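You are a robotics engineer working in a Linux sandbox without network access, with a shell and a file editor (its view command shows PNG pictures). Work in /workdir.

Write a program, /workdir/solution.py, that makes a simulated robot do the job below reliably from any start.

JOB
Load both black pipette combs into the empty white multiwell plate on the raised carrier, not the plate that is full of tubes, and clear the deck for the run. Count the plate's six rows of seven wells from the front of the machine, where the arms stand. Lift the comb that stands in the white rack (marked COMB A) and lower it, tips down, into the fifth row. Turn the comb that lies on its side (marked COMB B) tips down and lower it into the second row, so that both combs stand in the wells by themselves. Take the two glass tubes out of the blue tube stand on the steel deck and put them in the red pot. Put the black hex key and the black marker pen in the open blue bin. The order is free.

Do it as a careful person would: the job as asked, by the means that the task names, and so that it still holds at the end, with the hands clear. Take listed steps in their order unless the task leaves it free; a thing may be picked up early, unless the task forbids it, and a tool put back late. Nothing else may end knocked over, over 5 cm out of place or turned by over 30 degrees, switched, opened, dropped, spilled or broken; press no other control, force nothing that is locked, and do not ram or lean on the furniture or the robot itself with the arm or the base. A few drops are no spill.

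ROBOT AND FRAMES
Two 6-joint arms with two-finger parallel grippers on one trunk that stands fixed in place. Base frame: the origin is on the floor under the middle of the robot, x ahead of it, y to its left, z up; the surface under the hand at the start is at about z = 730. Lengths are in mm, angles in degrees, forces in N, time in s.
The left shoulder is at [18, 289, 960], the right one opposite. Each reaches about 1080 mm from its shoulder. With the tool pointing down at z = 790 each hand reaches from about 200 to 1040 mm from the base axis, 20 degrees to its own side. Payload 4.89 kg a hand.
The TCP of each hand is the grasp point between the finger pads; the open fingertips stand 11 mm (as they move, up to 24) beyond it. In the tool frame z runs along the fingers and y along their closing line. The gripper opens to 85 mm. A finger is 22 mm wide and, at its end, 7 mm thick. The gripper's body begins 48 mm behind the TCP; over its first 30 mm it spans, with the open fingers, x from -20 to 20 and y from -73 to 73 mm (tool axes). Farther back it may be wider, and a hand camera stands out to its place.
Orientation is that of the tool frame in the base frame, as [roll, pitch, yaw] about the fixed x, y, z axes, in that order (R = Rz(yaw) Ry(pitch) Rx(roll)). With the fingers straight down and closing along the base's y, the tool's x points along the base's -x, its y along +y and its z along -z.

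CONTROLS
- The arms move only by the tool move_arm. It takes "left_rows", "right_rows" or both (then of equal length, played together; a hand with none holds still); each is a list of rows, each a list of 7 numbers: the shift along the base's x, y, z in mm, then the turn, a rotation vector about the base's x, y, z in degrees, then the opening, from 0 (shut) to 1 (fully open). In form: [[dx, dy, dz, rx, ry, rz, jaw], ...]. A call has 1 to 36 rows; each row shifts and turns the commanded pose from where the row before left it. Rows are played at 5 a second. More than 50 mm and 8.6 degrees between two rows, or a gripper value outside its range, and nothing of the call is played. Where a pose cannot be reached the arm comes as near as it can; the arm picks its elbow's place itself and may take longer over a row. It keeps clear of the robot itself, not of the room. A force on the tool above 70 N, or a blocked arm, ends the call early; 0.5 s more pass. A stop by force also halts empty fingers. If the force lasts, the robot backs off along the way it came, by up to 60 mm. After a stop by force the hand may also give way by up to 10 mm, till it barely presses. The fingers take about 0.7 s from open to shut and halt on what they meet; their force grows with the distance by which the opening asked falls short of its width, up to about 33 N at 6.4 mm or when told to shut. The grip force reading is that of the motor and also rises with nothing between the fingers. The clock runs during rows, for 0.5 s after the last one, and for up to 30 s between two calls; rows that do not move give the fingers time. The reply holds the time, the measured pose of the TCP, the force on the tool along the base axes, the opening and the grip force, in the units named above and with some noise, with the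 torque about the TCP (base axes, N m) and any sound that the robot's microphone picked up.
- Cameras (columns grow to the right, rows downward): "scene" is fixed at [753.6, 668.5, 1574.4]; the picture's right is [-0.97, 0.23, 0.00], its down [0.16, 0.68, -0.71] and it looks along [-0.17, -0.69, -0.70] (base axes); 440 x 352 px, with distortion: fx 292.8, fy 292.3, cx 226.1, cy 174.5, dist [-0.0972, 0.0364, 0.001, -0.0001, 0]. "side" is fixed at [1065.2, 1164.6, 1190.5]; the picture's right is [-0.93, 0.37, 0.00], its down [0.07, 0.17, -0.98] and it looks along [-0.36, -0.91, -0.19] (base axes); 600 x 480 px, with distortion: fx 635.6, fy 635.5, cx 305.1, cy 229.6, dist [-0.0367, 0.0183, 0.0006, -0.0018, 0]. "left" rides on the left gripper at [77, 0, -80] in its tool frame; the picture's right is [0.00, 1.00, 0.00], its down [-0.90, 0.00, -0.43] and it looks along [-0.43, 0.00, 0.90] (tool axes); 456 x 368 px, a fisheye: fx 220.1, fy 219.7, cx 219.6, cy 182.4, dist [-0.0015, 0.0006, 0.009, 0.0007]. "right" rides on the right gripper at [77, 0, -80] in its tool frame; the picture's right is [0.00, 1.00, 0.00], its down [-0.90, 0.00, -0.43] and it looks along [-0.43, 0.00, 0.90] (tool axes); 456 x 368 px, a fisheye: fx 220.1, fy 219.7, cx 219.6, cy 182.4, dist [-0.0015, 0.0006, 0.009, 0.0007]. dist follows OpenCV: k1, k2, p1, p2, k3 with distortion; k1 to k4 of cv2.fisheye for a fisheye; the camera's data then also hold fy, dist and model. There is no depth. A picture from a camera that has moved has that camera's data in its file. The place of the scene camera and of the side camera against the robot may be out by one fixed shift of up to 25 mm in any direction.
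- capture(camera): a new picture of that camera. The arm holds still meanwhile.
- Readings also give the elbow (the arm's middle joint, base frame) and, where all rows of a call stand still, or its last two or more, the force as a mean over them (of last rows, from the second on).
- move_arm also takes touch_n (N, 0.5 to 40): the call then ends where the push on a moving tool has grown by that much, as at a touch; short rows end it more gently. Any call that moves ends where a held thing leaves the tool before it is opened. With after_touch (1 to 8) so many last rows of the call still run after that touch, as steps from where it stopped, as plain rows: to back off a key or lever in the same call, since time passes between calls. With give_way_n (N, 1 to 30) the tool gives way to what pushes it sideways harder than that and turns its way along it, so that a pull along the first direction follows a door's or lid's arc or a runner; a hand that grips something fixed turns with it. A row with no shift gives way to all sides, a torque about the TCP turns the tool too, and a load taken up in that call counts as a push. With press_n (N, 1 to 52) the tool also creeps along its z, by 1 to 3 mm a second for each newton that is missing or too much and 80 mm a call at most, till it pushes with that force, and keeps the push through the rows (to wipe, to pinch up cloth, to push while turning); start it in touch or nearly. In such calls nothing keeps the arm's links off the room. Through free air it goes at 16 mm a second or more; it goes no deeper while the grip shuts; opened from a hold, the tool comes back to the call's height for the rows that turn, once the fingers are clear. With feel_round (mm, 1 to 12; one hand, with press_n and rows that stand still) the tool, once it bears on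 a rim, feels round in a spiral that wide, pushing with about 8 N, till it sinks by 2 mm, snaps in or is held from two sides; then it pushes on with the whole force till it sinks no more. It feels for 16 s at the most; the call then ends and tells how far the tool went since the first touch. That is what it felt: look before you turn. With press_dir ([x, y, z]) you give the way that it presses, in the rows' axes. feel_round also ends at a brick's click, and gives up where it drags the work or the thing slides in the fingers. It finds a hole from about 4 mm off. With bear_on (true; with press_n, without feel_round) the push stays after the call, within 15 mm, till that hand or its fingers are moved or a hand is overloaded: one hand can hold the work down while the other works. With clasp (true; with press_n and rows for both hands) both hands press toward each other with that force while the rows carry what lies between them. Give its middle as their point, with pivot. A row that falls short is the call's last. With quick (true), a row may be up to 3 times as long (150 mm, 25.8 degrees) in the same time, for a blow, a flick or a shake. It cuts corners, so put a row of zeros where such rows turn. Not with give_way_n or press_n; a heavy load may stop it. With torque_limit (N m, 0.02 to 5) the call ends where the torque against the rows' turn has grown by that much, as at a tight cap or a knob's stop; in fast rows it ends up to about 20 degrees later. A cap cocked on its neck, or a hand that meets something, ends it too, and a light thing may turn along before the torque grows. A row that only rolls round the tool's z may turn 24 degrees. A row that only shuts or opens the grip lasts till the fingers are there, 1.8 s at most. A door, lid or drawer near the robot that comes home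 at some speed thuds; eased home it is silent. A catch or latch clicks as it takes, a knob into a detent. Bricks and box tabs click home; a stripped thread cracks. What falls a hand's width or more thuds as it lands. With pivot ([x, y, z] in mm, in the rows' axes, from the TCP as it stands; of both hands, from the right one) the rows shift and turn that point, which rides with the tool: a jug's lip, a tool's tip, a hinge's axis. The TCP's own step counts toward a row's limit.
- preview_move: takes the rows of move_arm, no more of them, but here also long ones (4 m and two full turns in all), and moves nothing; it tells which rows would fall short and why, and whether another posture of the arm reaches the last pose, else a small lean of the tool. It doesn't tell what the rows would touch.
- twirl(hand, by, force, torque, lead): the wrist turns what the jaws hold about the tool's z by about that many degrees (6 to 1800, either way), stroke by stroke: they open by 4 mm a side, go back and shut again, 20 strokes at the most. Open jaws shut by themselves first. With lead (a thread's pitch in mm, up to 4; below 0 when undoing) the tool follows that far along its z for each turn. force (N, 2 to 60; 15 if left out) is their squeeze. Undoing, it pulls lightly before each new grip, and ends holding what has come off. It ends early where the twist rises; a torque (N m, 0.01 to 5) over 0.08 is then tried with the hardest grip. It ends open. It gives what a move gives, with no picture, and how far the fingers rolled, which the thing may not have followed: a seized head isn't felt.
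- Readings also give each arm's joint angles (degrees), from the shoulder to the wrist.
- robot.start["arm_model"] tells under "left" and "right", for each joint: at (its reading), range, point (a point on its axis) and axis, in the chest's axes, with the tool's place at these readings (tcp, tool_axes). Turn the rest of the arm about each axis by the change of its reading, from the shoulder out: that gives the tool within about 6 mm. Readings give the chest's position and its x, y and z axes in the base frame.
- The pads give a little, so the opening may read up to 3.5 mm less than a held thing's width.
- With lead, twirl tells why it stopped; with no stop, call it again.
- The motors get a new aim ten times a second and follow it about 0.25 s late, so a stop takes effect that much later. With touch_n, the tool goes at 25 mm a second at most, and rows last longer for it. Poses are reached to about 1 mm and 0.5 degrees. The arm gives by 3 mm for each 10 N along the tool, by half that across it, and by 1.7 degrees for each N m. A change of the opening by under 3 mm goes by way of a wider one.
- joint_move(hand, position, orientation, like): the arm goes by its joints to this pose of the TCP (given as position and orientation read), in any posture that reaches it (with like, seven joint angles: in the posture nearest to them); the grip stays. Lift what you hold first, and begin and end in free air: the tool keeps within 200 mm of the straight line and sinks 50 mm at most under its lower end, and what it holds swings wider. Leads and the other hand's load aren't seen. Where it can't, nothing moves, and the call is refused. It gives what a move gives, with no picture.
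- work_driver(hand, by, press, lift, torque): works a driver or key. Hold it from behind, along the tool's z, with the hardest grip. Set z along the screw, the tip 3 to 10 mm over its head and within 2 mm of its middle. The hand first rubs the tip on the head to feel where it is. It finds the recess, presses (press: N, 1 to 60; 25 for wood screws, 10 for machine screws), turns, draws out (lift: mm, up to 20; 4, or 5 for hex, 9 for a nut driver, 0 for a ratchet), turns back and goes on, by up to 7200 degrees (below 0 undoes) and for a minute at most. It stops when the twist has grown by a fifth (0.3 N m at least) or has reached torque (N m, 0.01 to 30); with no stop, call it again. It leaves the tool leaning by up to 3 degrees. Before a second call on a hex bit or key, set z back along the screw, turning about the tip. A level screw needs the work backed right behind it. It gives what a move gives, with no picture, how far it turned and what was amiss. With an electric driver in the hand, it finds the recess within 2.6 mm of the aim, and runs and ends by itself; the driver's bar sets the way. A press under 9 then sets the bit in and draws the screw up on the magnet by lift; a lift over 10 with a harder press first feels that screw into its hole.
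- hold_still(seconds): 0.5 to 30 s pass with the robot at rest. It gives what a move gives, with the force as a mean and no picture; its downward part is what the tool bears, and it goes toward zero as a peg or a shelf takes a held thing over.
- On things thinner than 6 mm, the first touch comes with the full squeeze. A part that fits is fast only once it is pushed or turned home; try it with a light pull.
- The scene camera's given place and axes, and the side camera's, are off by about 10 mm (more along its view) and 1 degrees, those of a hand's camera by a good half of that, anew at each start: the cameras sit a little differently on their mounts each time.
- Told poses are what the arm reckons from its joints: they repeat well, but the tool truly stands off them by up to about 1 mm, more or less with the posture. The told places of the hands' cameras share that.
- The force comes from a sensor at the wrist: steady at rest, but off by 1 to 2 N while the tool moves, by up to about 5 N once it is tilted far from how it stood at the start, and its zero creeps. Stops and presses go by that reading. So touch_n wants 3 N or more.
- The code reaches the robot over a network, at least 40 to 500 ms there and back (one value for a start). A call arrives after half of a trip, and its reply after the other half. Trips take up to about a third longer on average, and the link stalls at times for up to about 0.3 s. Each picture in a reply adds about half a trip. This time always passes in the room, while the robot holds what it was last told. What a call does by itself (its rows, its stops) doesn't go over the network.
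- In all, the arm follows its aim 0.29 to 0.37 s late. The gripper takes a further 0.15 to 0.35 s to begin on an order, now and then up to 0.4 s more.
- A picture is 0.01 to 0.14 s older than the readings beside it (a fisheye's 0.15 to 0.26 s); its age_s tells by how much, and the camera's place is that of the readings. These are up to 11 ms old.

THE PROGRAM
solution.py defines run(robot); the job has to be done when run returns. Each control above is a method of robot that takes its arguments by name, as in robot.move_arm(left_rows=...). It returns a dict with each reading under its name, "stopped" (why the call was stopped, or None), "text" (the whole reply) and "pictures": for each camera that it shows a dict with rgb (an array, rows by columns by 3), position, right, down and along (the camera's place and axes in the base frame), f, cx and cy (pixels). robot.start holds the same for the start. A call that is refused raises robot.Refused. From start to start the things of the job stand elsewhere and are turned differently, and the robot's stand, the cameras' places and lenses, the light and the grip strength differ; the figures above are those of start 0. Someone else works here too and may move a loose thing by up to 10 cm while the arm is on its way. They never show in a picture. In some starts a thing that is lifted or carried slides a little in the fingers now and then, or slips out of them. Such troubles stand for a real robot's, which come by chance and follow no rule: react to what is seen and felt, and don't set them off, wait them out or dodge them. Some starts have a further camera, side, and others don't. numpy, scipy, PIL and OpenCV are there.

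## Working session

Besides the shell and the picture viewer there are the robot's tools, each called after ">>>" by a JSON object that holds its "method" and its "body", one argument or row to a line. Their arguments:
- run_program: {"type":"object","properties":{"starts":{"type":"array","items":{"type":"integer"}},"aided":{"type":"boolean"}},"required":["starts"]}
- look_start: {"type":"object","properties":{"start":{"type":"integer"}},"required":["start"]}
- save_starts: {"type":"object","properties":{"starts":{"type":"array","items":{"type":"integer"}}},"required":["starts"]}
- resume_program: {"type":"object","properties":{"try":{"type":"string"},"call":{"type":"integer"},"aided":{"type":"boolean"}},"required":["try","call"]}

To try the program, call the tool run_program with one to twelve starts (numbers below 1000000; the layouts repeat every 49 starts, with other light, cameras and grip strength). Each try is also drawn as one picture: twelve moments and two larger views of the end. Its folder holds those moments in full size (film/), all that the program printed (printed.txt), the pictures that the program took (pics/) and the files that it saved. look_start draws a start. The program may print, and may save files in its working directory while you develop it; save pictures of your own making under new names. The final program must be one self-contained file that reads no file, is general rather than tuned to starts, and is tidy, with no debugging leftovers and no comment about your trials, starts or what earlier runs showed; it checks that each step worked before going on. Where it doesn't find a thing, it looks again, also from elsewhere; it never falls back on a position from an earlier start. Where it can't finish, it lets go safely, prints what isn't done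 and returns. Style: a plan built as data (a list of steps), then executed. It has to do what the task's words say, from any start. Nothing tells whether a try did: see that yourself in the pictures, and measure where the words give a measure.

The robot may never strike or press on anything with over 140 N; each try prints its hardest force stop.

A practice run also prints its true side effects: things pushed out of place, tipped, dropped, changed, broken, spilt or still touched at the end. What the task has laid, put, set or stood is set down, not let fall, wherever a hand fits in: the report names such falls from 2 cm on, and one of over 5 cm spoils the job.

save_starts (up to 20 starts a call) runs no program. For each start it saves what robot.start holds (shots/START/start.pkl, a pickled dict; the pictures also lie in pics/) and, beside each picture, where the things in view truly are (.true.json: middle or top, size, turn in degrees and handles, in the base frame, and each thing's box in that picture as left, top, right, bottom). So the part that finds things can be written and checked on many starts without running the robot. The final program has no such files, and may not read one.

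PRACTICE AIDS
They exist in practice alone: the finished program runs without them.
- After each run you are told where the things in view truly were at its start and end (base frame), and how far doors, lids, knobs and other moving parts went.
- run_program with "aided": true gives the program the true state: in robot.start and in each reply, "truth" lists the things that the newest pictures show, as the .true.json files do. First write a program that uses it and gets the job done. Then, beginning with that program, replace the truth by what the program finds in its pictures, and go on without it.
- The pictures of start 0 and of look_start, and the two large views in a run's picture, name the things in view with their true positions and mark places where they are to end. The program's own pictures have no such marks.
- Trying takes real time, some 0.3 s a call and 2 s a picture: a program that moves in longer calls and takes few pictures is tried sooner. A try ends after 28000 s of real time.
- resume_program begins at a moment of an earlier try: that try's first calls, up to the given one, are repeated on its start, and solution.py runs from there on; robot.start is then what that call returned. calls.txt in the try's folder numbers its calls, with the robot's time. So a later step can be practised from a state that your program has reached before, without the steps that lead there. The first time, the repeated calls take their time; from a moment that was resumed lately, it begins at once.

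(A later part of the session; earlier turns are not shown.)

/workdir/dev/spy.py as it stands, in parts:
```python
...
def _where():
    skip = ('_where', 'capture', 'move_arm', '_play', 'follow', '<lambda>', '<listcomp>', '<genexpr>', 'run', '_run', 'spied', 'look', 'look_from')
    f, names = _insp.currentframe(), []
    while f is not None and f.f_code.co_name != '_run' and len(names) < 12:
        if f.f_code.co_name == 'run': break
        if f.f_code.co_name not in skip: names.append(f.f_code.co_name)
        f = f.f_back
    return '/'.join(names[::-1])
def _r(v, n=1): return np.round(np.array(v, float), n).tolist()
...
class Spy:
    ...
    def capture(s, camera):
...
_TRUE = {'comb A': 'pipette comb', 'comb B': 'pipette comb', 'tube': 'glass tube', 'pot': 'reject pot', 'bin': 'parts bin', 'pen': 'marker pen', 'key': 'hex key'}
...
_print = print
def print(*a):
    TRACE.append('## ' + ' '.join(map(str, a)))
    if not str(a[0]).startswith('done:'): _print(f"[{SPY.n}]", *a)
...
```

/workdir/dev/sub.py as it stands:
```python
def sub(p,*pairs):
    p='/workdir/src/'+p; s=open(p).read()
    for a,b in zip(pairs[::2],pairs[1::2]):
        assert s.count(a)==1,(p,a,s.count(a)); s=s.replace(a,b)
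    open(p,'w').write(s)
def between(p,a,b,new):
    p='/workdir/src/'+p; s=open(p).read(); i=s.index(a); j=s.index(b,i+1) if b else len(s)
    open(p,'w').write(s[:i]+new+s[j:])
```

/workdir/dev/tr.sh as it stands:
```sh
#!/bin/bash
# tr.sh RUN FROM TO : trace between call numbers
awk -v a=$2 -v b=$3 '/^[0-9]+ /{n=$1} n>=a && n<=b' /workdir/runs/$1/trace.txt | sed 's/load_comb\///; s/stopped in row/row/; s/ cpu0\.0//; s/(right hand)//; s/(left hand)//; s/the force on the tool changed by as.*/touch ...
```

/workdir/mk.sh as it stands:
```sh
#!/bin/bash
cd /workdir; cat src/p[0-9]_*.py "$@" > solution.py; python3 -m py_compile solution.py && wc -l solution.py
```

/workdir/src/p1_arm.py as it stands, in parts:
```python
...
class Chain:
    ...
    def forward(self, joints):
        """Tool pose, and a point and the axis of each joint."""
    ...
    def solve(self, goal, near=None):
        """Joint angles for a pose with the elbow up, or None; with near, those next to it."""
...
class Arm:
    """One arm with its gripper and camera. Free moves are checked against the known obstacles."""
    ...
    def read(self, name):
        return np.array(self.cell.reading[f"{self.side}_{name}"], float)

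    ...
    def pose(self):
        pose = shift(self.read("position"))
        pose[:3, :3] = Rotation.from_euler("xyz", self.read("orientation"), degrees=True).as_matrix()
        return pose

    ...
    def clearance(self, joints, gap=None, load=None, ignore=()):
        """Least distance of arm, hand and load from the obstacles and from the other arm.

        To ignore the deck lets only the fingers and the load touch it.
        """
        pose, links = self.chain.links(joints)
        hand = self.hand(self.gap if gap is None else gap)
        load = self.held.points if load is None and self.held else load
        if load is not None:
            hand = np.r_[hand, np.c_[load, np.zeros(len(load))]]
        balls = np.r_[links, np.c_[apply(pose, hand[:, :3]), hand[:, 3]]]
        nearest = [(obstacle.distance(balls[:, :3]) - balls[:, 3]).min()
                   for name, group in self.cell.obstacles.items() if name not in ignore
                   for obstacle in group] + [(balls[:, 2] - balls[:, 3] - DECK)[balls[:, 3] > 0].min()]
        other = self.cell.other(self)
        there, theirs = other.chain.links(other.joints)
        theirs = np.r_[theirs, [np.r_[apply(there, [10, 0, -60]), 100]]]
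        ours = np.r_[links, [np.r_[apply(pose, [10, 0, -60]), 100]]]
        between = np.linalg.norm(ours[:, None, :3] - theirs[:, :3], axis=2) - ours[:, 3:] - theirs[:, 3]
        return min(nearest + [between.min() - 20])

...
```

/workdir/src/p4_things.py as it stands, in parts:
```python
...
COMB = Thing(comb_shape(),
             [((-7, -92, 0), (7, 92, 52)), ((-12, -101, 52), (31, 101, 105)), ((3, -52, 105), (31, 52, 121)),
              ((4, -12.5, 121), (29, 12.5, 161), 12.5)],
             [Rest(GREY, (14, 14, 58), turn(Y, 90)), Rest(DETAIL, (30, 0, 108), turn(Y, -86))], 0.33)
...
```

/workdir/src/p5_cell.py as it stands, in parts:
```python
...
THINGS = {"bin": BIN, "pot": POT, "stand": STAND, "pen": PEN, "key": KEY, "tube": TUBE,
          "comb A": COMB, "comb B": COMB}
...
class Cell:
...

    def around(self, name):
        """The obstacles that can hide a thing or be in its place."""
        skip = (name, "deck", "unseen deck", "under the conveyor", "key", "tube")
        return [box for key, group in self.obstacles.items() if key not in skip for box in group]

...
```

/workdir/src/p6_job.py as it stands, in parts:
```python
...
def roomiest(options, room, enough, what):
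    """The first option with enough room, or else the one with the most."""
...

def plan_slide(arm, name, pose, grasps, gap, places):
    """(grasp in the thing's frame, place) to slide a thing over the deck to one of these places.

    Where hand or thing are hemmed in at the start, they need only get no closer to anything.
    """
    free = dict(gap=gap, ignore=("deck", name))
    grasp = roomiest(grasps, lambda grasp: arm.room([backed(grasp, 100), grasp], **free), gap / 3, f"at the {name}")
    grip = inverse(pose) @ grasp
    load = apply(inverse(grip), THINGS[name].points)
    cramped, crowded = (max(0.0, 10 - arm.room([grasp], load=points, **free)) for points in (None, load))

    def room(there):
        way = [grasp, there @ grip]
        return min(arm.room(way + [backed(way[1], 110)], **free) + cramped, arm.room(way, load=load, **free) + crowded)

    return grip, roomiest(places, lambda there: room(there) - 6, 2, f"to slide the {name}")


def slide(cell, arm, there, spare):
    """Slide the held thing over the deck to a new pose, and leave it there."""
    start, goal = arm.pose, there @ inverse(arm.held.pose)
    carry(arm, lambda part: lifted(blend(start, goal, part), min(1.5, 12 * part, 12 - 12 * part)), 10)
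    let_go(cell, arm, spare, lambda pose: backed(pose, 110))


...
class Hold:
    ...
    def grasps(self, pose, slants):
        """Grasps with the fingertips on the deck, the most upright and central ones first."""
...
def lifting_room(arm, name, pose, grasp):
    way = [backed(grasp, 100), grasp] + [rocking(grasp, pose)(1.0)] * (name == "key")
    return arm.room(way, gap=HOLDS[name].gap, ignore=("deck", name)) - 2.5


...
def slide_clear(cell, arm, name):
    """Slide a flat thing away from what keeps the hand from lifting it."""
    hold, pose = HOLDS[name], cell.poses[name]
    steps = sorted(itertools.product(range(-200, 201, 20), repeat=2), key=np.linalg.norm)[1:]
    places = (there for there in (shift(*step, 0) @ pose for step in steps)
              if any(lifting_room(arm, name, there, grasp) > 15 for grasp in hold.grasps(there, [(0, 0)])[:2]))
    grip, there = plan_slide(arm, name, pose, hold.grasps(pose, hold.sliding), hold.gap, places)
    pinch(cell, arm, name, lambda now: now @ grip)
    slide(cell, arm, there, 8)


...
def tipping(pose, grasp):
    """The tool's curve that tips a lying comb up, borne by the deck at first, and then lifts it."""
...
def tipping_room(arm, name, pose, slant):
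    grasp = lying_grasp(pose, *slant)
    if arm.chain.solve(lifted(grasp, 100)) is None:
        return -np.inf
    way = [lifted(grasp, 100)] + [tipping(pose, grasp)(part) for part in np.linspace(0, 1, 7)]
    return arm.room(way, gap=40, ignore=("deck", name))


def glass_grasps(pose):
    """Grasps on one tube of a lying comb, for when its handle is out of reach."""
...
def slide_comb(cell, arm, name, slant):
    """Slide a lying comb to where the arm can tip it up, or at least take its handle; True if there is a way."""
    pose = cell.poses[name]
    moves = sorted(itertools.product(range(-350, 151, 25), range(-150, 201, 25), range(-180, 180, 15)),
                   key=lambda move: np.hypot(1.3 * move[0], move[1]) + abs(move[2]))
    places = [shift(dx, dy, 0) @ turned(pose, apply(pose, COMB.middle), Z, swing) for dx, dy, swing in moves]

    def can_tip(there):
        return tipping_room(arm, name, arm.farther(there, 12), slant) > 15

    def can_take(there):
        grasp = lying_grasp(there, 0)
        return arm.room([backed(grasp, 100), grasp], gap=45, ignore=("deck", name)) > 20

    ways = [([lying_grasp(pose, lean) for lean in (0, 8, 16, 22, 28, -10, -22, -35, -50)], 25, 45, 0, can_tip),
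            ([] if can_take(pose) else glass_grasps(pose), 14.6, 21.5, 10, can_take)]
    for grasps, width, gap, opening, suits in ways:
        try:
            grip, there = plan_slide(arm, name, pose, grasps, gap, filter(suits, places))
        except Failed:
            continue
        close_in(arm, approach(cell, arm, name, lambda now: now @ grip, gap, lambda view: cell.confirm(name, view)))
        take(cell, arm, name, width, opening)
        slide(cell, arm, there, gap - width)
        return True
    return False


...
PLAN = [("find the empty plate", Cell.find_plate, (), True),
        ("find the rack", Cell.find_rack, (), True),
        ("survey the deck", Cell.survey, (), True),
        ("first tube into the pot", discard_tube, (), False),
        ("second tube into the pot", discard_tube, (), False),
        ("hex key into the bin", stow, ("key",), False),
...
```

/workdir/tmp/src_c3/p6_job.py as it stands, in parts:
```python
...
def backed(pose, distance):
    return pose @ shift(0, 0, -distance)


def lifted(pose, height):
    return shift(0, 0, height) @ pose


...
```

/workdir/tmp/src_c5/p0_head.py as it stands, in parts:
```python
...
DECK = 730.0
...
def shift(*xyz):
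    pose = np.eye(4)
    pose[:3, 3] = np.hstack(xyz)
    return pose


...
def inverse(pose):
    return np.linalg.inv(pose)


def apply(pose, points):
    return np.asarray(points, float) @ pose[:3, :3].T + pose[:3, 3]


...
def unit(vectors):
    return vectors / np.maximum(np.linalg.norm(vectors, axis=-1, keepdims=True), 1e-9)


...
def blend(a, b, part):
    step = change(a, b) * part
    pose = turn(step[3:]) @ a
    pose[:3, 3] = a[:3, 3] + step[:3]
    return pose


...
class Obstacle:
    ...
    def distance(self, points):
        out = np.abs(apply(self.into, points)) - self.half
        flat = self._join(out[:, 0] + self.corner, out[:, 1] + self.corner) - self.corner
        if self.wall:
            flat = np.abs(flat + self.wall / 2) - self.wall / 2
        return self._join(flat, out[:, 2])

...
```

```bash
cd /workdir && dev/tr.sh 026_start60 198 222 190 | grep -v accept; cat tmp/mA.txt | tail -n +15 | cut -c1-260
```

```text
198 PIC55 left attempt/locate/look_closely/look_at
      note: comb B [751.3 90.7 762.1] yaw-98.8 z[0.789 0.614 -0.008] ERR[-0.1 -1.0 0.5] tyaw-52.0 tilt90/90.4 dyaw-0.1 H[-0.2 -0.5 -0.5]
199 t560 l attempt/take_lying/approach/travel n13 -> [864.7 179.1 857.1] F[0.4 0.4 -1.3] T[-0.1 0.08 0.05] gap40.0 g0.1
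200 PIC56 left attempt/take_lying/approach
      note: comb B [751.3 90.8 762.1] yaw-98.7 z[0.788 0.616 -0.008] ERR[-0.3 -0.7 0.5] tyaw-52.0 tilt90/90.4 dyaw0.0 H[-0.5 -0.1 -0.5]
201 t563 l attempt/take_lying/close_in/line n5 -> [864.8 179.0 806.8] F[0.6 0.0 -1.2] T[-0.04 0.11 0.05] gap40.0 g0.0
202 t566 l attempt/take_lying/close_in/feel n10 -> [865.0 179.4 757.8] F[0.5 0.8 -1.0] T[-0.13 0.11 0.07] gap40.0 g0.2
203 t568 l attempt/take_lying/close_in/trim n4 -> [864.9 179.1 757.4] F[0.6 0.5 -0.7] T[-0.08 0.11 0.07] gap40.0 g0.2
204 t569 l attempt/take_lying/close_in/trim n4 -> [864.8 179.1 757.4] F[0.9 0.9 -1.3] T[-0.15 0.16 0.07] gap40.0 g0.1
205 t572 l attempt/take_lying/take/grip/stay n3 -> [864.7 179.2 757.4] F[1.2 0.4 -1.2] T[-0.05 0.19 0.03] gap24.8 g24.1
      note: comb B None
206 t580 l attempt/take_lying/carry n36 -> [806.3 133.6 992.0] F[-1.1 0.4 0.2] T[0.0 0.0 -0.26] gap0.0 g17.6 heard=thud
      note: comb B None
## comb B into the second row: the comb B slipped out of the fingers
207 t581 l attempt/locate/look_at/travel n18 -> [806.3 133.6 992.0] F[-0.6 0.5 -0.2] T[0.03 -0.01 -0.23] gap0.0 g18.3 STOP row 1 : the held thing left the tool; the comman
## comb B into the second row: row 1 : the held thing left the tool; the commanded pose is now the measured one
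208 t586 l attempt/locate/look_at/travel n18 -> [797.3 143.2 1019.1] F[-0.2 0.1 -0.5] T[0.0 -0.02 -0.01] gap0.0 g17.9
209 PIC57 left attempt/locate/look_at
      spot: comb A 0.50 cpu6.1
      spot: comb A 0.28 cpu9.0
      in_rack: comb B 0.23 [651.2 339.8 736.8] yaw0.6 z[0.129 -0.0 0.992] ERR[-259.5 204.8 64.4] tyaw-38.0 tilt90/7.4 dyaw-51.5 H[-282.4 157.9 128.5] cpu1.7
      across_rack: comb B 0.21 [588.8 301.0 802.5] yaw2.4 z[0.985 0.001 -0.17] ERR[-261.1 166.1 47.6] tyaw-38.0 tilt90/99.8 dyaw-51.9 H[-238.4 119.2 49.9] cpu5.2
      note: comb B [881.9 71.9 761.0] yaw-179.3 z[0.618 0.786 -0.0] ERR[0.6 0.2 0.0] tyaw-38.0 tilt90/90.0 dyaw-0.2 H[0.4 -0.1 -0.5]
210 t611 l attempt/locate/look_closely/look_at/travel n7 -> [895.1 148.6 957.6] F[-0.5 -0.3 -0.6] T[0.01 -0.09 0.0] gap0.0 g18.4
211 PIC58 left attempt/locate/look_closely/look_at
      note: comb B [881.8 71.5 761.0] yaw-121.9 z[0.621 0.784 -0.0] ERR[0.8 -0.4 0.0] tyaw-38.0 tilt90/90.0 dyaw-0.4 H[0.7 -0.7 -0.5]
212 t621 l attempt/take_lying/slide_comb/approach/travel n14 -> [937.8 141.9 845.9] F[-1.1 0.1 0.2] T[-0.02 -0.09 -0.11] gap45.3 g0.0
213 PIC59 left attempt/take_lying/slide_comb/approach
      note: comb B [880.4 70.8 763.1] yaw-120.2 z[0.621 0.784 -0.002] ERR[-0.6 -1.1 2.0] tyaw-38.0 tilt90/90.1 dyaw-0.4 H[-0.7 -1.4 1.4]
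214 t624 l attempt/take_lying/slide_comb/close_in/line n5 -> [952.4 160.9 802.7] F[-0.8 0.4 0.4] T[-0.05 -0.07 -0.1] gap45.3 g0.1
215 t627 l attempt/take_lying/slide_comb/close_in/feel n10 -> [965.1 177.9 760.1] F[-0.9 -0.2 0.2] T[0.01 -0.08 -0.1] gap45.3 g0.0
216 t629 l attempt/take_lying/slide_comb/close_in/trim n4 -> [965.5 179.0 759.6] F[-1.0 0.2 0.3] T[-0.04 -0.09 -0.11] gap45.3 g0.0
217 t631 l attempt/take_lying/slide_comb/take/grip/stay n3 -> [965.4 179.0 759.7] F[-1.6 0.2 0.0] T[-0.08 -0.22 -0.12] gap24.8 g23.9
      note: comb B None
218 t635 l attempt/take_lying/slide_comb/slide/carry n14 -> [851.9 169.1 758.9] F[2.4 -0.2 5.0] T[0.01 -0.05 -0.02] gap24.8 g23.0
      note: comb B [741.7 86.7 761.9] yaw-34.2 z[0.803 0.596 0.002] ERR[-124.6 -0.3 1.0] tyaw-38.0 tilt90/89.9 dyaw-15.4 H[-113.8 -11.9 0.6]
219 t637 l attempt/take_lying/slide_comb/slide/let_go/grip/stay n3 -> [851.5 169.0 758.9] F[-1.0 0.0 0.3] T[0.0 -0.07 -0.09] gap45.3 g0.0
220 t640 l attempt/take_lying/slide_comb/slide/let_go/line n8 -> [810.4 139.1 854.1] F[-1.3 -0.1 0.2] T[0.01 -0.12 -0.11] gap45.3 g0.1
221 t644 l attempt/locate/look_closely/look_at/travel n13 -> [812.0 133.6 962.8] F[-0.3 0.1 -0.4] T[-0.01 -0.05 0.01] gap45.3 g0.1
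222 PIC60 left attempt/locate/look_closely/look_at
      note: comb B [742.2 87.6 761.9] yaw-86.3 z[0.803 0.595 -0.004] ERR[-0.1 -0.5 0.6] tyaw-53.0 tilt90/90.2 dyaw-0.5 H[-0.3 -1.1 -0.2]
```

```bash
cd /workdir && for r in runs/01[38]_* runs/02[46]_*; do [ -f $r/trace.txt ] && awk -v r=$r '/take\/grip/{g=$0} /^[0-9]+ t/{last=$0} /slipped out/{split(g,a," "); split(last,b," "); match(g,/-> \[[^]]*\]/); p=substr(g,RSTART,RLENGTH); match(last,/-> \[[^]]*\]/); q=substr(last,RSTART,RLENGTH); s=(last ~ /STOP/)? "stop":"-"; n=split(b[4],w,"/"); print r, $0, "|", a[2], p, b[2], q, w[n-1] "/" w[n], s}' $r/trace.txt; done | sed 's/runs\///; s/## .*: the//; s/slipped out of the fingers//' ; cat tmp/mA.txt | tail -n +15 | cut -c1-260
```

```text
018_start1  comb A  | t396 -> [612.5, 340.1, 880.3] t398 -> [601.6, 340.4, 954.2] take_standing/carry stop
018_start1  comb B  | t557 -> [866.1, 179.3, 756.3] t561 -> [848.6, 165.9, 817.3] take_lying/carry stop
018_start2  key  | t300 -> [461.5, -74.7, 754.4] t303 -> [461.2, -74.2, 850.7] stow/carry stop
018_start2  key  | t364 -> [291.8, 5.4, 756.3] t367 -> [241.7, -8.4, 828.1] stow/carry stop
018_start2  key  | t430 -> [284.1, 2.8, 756.8] t432 -> [242.0, -9.5, 841.6] stow/carry stop
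018_start2  pen  | t584 -> [580.1, -39.4, 758.0] t587 -> [566.3, -29.6, 856.1] stow/carry stop
018_start5  key  | t286 -> [545.2, -57.2, 753.8] t287 -> [546.1, -57.3, 802.9] stow/carry stop
018_start7  key  | t288 -> [569.1, -80.7, 756.1] t290 -> [567.0, -83.5, 768.4] stow/carry stop
018_start7  pen  | t386 -> [323.2, -164.4, 755.6] t393 -> [354.7, 89.4, 971.5] over/travel stop
024_start52  key  | t281 -> [559.6, -228.5, 754.0] t303 -> [454.0, 127.0, 763.1] lower/feel stop
024_start52  comb B  | t463 -> [926.6, 166.3, 760.9] t478 -> [821.7, -59.3, 1259.3] seat/travel stop
024_start57  comb B  | t491 -> [864.2, 129.6, 757.1] t499 -> [806.1, 83.1, 993.0] take_lying/carry -
024_start57  comb B  | t567 -> [860.4, 171.7, 758.3] t581 -> [790.0, -11.1, 1173.6] seat/travel stop
026_start60  comb B  | t572 -> [864.7, 179.2, 757.4] t580 -> [806.3, 133.6, 992.0] take_lying/carry -
026_start64  key  | t290 -> [349.5, -142.8, 753.7] t298 -> [349.4, -142.8, 846.2] stow/carry stop
```

```bash
cd /workdir && cat tmp/mA.txt | tail -n +15 | cut -c1-260; ps aux | grep m5 | head; cat > tmp/dbg1.py <<'E'
import sys; sys.path.insert(0,'dev')
import lib
from lib import *
R=Arm._route
def route(a,goal):
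    try: return R(a,goal)
    except Failed:
        s=a.joints; print('\nROUTE',s,goal,a.clearance(s),a.clearance(goal),a.pose[:3,3],a.chain.forward(goal)[0][:3,3])
        pickle.dump((s,goal),open('tmp/route.pkl','wb'))
        for q in (s,goal):
            print({n:round(a.clearance(q,ignore=[k for k in a.cell.obstacles if k!=n])) for n in a.cell.obstacles})
        for h,p in ((70, 0), (30, 70), (150, 0), (120, 120), (250, 30), (250, 160), (350, 60)):
            P=a.pose; inward=unit((a.chain.base - P[:3, 3]) * [1, 1, 0]); j=a.chain.solve(shift(p*inward+h*Z)@P,s)
            print(h,p,j, None if j is None else [round(a.clearance(s+(j-s)*t)) for t in np.linspace(0,1,8)], None if j is None else [round(a.clearance(j+(goal-j)*t)) for t in np.linspace(0,1,8)])
        sys.exit()
Arm._route=route
sys.argv=['x','A',sys.argv[1]]
exec(open('dev/m5.py').read())
E
timeout 500 python3 tmp/dbg1.py 3
```

```text
agent     7209  0.0  0.1   5260  4228 ?        S    20:48   0:00 sh -c timeout 900 python3 dev/mock.py 10 14 35; for s in $(seq 1 30); do timeout 400 python3 dev/m5.py A $s || echo TIMEOUT $s; done
agent     7374  0.0  0.0   7696  3184 ?        S    21:07   0:00 timeout 400 python3 dev/m5.py A 12
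agent     7543  0.0  0.0   4320  2648 ?        S    21:13   0:00 grep m5
3 comb A up [ 716. -123.] 5 | 
ROUTE [  1.32  33.59 118.03 216.09  39.77 -20.15] [  8.75  39.14  70.86 183.05 108.95   5.65] -14.183201268369999 35.01507578183907 [657.   -86.11 992.53] [ 926.29 -230.59 1184.37]
{'deck': 119, 'carrier': -14, 'conveyor': 159, 'under the conveyor': 159, 'panel': 159, 'left end': 159, 'rack': 159, 'comb B': 143, 'bin': 87, 'pot': 139, 'stand': 154, 'pen': 150, 'key': 148, 'comb A': 159}
{'deck': 160, 'carrier': 35, 'conveyor': 114, 'under the conveyor': 160, 'panel': 160, 'left end': 160, 'rack': 160, 'comb B': 160, 'bin': 160, 'pot': 160, 'stand': 160, 'pen': 160, 'key': 160, 'comb A': 160}
70 0 [  1.32  24.71 116.83 206.01  39.77 -20.15] [-14, -15, -15, -16, -16, -15, -15, -14] [-14, -31, -33, -32, -28, -18, 6, 35]
30 70 [ -3.4   23.21 129.78 214.71  35.56 -23.63] [-14, -11, -7, 2, 11, 20, 29, 38] [38, -27, -33, -31, -31, -30, -5, 35]
150 0 [  1.32  16.21 113.21 193.9   39.77 -20.15] [-14, -16, -16, -16, -16, -11, -8, -5] [-5, -8, -6, -2, 4, 12, 23, 35]
120 120 [ -7.85   3.42 134.3  196.08  31.7  -27.66] [-14, -8, 0, 15, 30, 46, 64, 83] [83, 22, -19, -19, -10, 3, 18, 35]
250 30 [ -0.53   4.47 110.22 178.17  38.12 -21.44] [-14, -18, -20, -13, -9, 22, 58, 96] [96, 83, 75, 67, 58, 50, 42, 35]
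250 160 [-12.38 -17.25 127.77 164.47  27.94 -32.74] [-14, -13, -6, 26, 51, 86, 125, 160] [160, 119, 91, 86, 75, 64, 51, 35]
350 60 [ -2.63  -4.08 103.33 161.45  36.25 -23.03] [-14, -21, -21, -9, 43, 94, 146, 160] [160, 160, 153, 132, 109, 85, 61, 35]
```

```bash
cd /workdir && pkill -f "dev/mock.py 10"; pkill -f m5.py; cp -r src tmp/src_c6; cat dev/sub.py; cat dev/skip.py; cat > tmp/ed.py <<'E'
exec(open('dev/sub.py').read())
between('src/p6_job.py','def plan_slide(','def slide(cell','''def leeway(arm, grasp, **options):
    """What a hand or load lacks of a good clearance where it starts; from there it need only get no closer."""
    return max(0.0, 10 - arm.room([grasp], **options))


def plan_slide(arm, name, pose, grasps, gap, places, suits):
    """(grasp in the thing's frame, place) to slide a thing over the deck to the first place that suits."""
    free, points = dict(gap=gap, ignore=("deck", name)), THINGS[name].points
    grasp = roomiest(grasps, lambda grasp: arm.room([backed(grasp, 100), grasp], **free), gap / 3, f"at the {name}")
    grip = inverse(pose) @ grasp
    load = apply(inverse(grip), points)
    cramped, crowded = leeway(arm, grasp, **free), leeway(arm, grasp, load=load, **free)

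    def passable(there):
        swept = np.vstack([apply(blend(grasp, there @ grip, part), load[::3]) for part in (1.0, 0.66, 0.33)])
        return arm.cell.distance(swept, free["ignore"]) + crowded > 6 and arm.chain.solve(there @ grip) is not None

    def room(there):
        way = [grasp, there @ grip]
        return min(arm.room(way + [backed(way[1], 110)], **free) + cramped, arm.room(way, load=load, **free) + crowded)

    places = itertools.islice(filter(suits, filter(passable, places)), 40)
    return grip, roomiest(places, lambda there: room(there) - 6, 2, f"to slide the {name}")


''')
sub('src/p6_job.py','''    places = (there for there in (shift(*step, 0) @ pose for step in steps)
              if any(lifting_room(arm, name, there, grasp) > 15 for grasp in hold.grasps(there, [(0, 0)])[:2]))
    grip, there = plan_slide(arm, name, pose, hold.grasps(pose, hold.sliding), hold.gap, places)
''','''    grip, there = plan_slide(
        arm, name, pose, hold.grasps(pose, hold.sliding), hold.gap, [shift(*step, 0) @ pose for step in steps],
        lambda there: any(lifting_room(arm, name, there, grasp) > 15 for grasp in hold.grasps(there, [(0, 0)])[:2]))
''','plan_slide(arm, name, pose, grasps, gap, filter(suits, places))','plan_slide(arm, name, pose, grasps, gap, places, suits)',
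'''    if arm.chain.solve(lifted(grasp, 100)) is None:
        return -np.inf
    way = [lifted(grasp, 100)] + [tipping(pose, grasp)(part) for part in np.linspace(0, 1, 7)]
    return arm.room(way, gap=40, ignore=("deck", name))
''','''    if arm.chain.solve(lifted(grasp, 100)) is None:
        return -np.inf
    way, free = list(map(tipping(pose, grasp), np.linspace(0, 1, 7))), dict(gap=40, ignore=("deck", name))
    load = apply(inverse(grasp) @ pose, COMB.points)
    room = arm.room([lifted(grasp, 100)] + way, **free)
    return room if room <= 0 else min(room, 6 + arm.room(way, load=load, **free) + leeway(arm, grasp, load=load, **free))
''')
sub('src/p5_cell.py','''    def around(self, name):''','''    def distance(self, points, ignore, radii=0.0):
        """The least distance of some points, or of balls round them, from the obstacles."""
        return min((obstacle.distance(points) - radii).min()
                   for name, group in self.obstacles.items() if name not in ignore for obstacle in group)

    def around(self, name):''')
sub('src/p1_arm.py','''        nearest = [(obstacle.distance(balls[:, :3]) - balls[:, 3]).min()
                   for name, group in self.cell.obstacles.items() if name not in ignore
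                   for obstacle in group] + [(balls[:, 2] - balls[:, 3] - DECK)[balls[:, 3] > 0].min()]
''','''        above_deck = (balls[:, 2] - balls[:, 3] - DECK)[balls[:, 3] > 0].min()
''','return min(nearest + [between.min() - 20])','return min(self.cell.distance(balls[:, :3], ignore, balls[:, 3]), above_deck, between.min() - 20)')
E
python3 tmp/ed.py; (timeout 500 python3 dev/m5.py A 3 5 10 | cut -c1-260) & timeout 500 python3 dev/m5.py A 4 12 | cut -c1-260; wait
```

```text
def sub(p,*pairs):
    p='/workdir/src/'+p; s=open(p).read()
    for a,b in zip(pairs[::2],pairs[1::2]):
        assert s.count(a)==1,(p,a,s.count(a)); s=s.replace(a,b)
    open(p,'w').write(s)
def between(p,a,b,new):
    p='/workdir/src/'+p; s=open(p).read(); i=s.index(a); j=s.index(b,i+1) if b else len(s)
    open(p,'w').write(s[:i]+new+s[j:])

def _plain_run(robot):
    cell = Cell(robot)
    for title, action, arguments in PLAN:
        for _ in range(2):
            try:
                action(cell, *arguments); print(f"done: {title}"); break
            except Slipped as trouble:
                arm = min((cell.left, cell.right), key=lambda a: a.gap - a.opening if a.opening < 25 else 99)
                print(title, 'SLIP', _r(arm.pose[:3, 3], 0), robot.last['stopped'], robot.last.get('heard'))
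                robot.hold_still(seconds=1.5); arm.look()
                o = robot.r.capture(camera='scene')
                key = 'comb' if 'comb' in title else 'tube' if 'tube' in title else 'key' if 'key' in title else 'pen'
                print([(t['centre'], t['yaw'], t['tilt']) for t in o['truth'] + (SPY.truth or []) if key in t['name'] and not (key == 'tube' and t['centre'][2] > 940)])
                recover(cell); break
            except (Failed, robot.Refused) as trouble:
                print(f"{title}: {trouble}"); recover(cell)
_run = _plain_run
4 comb A up [695.  29.] -22 | 4 [ 881. -183.] 334s 98c 34p cpu123  LA:8,21 >32 [695.  29.]8 LA:17,42 >19 [644. 340.]f-0 RA:45,24 >85 [ 936. -183.]f-0 LB:16,56 >70 [817. 116.]38 LB:16,74 >25 [ 845. -183.]f0 []
3 comb A up [ 716. -123.] 5 | 3 [ 881. -233.] 183s 48c 27p cpu20  RA:0,23 >72 [666. -23.]65 RA:19,22 ['comb A into the fifth row no free way for the right arm', 'comb B into the second row no free way for the right arm']
5 comb A up [665. -56.] 6 | 5 [ 881. -183.] 184s 48c 27p cpu226  RA:0,23 >36 [665. -31.]66 RA:19,14 ['comb A into the fifth row no free way for the right arm', 'comb B into the second row no free way for the right arm']Traceback (most recent call last):
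  File "/workdir/tmp/ed.py", line 2, in <module>
    between('src/p6_job.py','def plan_slide(','def slide(cell','''def leeway(arm, grasp, **options):
    ~~~~~~~^^^^^^^^^^^^^^^^^^^^^^^^^^^^^^^^^^^^^^^^^^^^^^^^^^^^^^^^^^^^^^^^^^^^^^^^^^^^^^^^^^^^^^^^^
        """What a hand or load lacks of a good clearance where it starts; from there it need only get no closer."""
        ^^^^^^^^^^^^^^^^^^^^^^^^^^^^^^^^^^^^^^^^^^^^^^^^^^^^^^^^^^^^^^^^^^^^^^^^^^^^^^^^^^^^^^^^^^^^^^^^^^^^^^^^^^^
    ...<22 lines>...
    
    
    ''')
    ^^^^
  File "<string>", line 7, in between
FileNotFoundError: [Errno 2] No such file or directory: '/workdir/src/src/p6_job.py'
```

```bash
cd /workdir && sed -i "s#'src/p#'p#g" tmp/ed.py && python3 tmp/ed.py && ( (timeout 300 python3 -u dev/m5.py A 3 5 10 | cut -c1-260) & timeout 300 python3 -u dev/m5.py A 4 12 | cut -c1-260; wait )
```

```text
4 comb A up [695.  29.] -22 | 4 [ 881. -183.] 327s 95c 34p cpu24  LA:8,21 >51 [695.  54.]-7 LA:17,40 >19 [644. 340.]f-0 RA:45,24 >85 [ 936. -183.]f-0 LB:16,56 >70 [817. 116.]38 LB:16,74 >25 [ 845. -183.]f0 []
12 comb A down [902. 396.] 41 | 12 [ 831. -133.] 315s 89c 35p cpu43  LA:4,45 >51 [902. 321.]41 LA:4,23 >55 [877. 321.]-34 LA:12,29 >21 [ 916. -183.]f-180 LB:0,28 >75 [842. 141.]8 LB:16,44 >25 [ 845. -183.]f0 []
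3 comb A up [ 716. -123.] 5 | 3 [ 881. -233.] 326s 93c 35p cpu22  RA:0,23 >72 [666. -23.]65 RA:0,31 >40 [616. -23.]65 RA:16,24 >21 [ 936. -183.]f-0 LB:22,59 >59 [892. 166.]53 LB:19,40 >26 [ 845. -183.]f0 []
5 comb A up [665. -56.] 6 | 5 [ 881. -183.] 253s 68c 31p cpu99  RA:0,23 >36 [665. -31.]66 LB:16,56 >70 [817. 116.]38 LB:16,74 >25 [ 845. -183.]f0 ['comb A into the fifth row no way to take comb A as it lies']
10 comb A up [885. 381.] -9 | 10 [ 881. -133.] 227s 64c 31p cpu50  LA:0,60 >51 [885. 331.]-24 LB:16,56 >42 [817. 116.]38 LB:16,20 >25 [ 845. -183.]f0 ['comb A into the fifth row no way to take comb A as it lies']
```

```bash
cd /workdir && cat > dev/drop.py <<'E'

# ======================= development: let things fall on purpose =======================
_DROP = {}
_move = Spy.move_arm
def _dropping(s, **k):
    side = 'left' if 'left_rows' in k else 'right'
    arm = getattr(s.cell, side) if s.cell else None
    name = arm.held.name if arm and arm.held else None
    if not _DROP:
        rng = np.random.default_rng(int(abs(np.asarray(s.start['pictures']['left']['rgb'], float).sum())) % 100000 + SEED)
        _DROP.update({n: rng.uniform(*r) for n, r in RANGES.items()}); _print('drop after', {n: round(v) for n, v in _DROP.items()})
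    if name in _DROP and 'slide' not in _where():
        rows = k[side + '_rows']
        for i, row in enumerate(rows):
            _DROP[name] -= np.linalg.norm(row[:3])
            if _DROP[name] < 0:
                del _DROP[name]; _DROP['x'] = 1e9
                jaw = min(1.0, (arm.held.width + 20) / 85)
                more = (rows[i:i + 4] + [[0.0] * 7] * 4)[:4]
                _move(s, **{side + '_rows': (rows[:i] + [r[:6] + [jaw] for r in more])[-36:] if i < 33 else rows[:32] + [r[:6] + [jaw] for r in rows[32:]]})
                o = _move(s, **{side + '_rows': [[0.0] * 6 + [rows[0][6]]] * 4})
                t = [x for c in ('scene',) for x in s.r.capture(camera=c).get('truth', []) if x['name'] == _TRUE[name] and not (name == 'tube' and x['centre'][2] > 940)]
                _print('dropped', name, 'at', _r(o[side + '_position'], 0), '->', [(x['centre'], x['yaw'], x['tilt']) for x in t])
                s.last = o
                return o
    return _move(s, **k)
Spy.move_arm = _dropping
E
cat > tmp/cfg.py <<'E'
SEED, RANGES = 0, {'comb A': (60, 900), 'comb B': (60, 850)}
PLAN[:] = [s for s in PLAN if s[3] or 'comb' in s[0] or 'clear' in s[0]]
E
./mk.sh dev/spy.py dev/drop.py tmp/cfg.py
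```

```text
2083 solution.py
```

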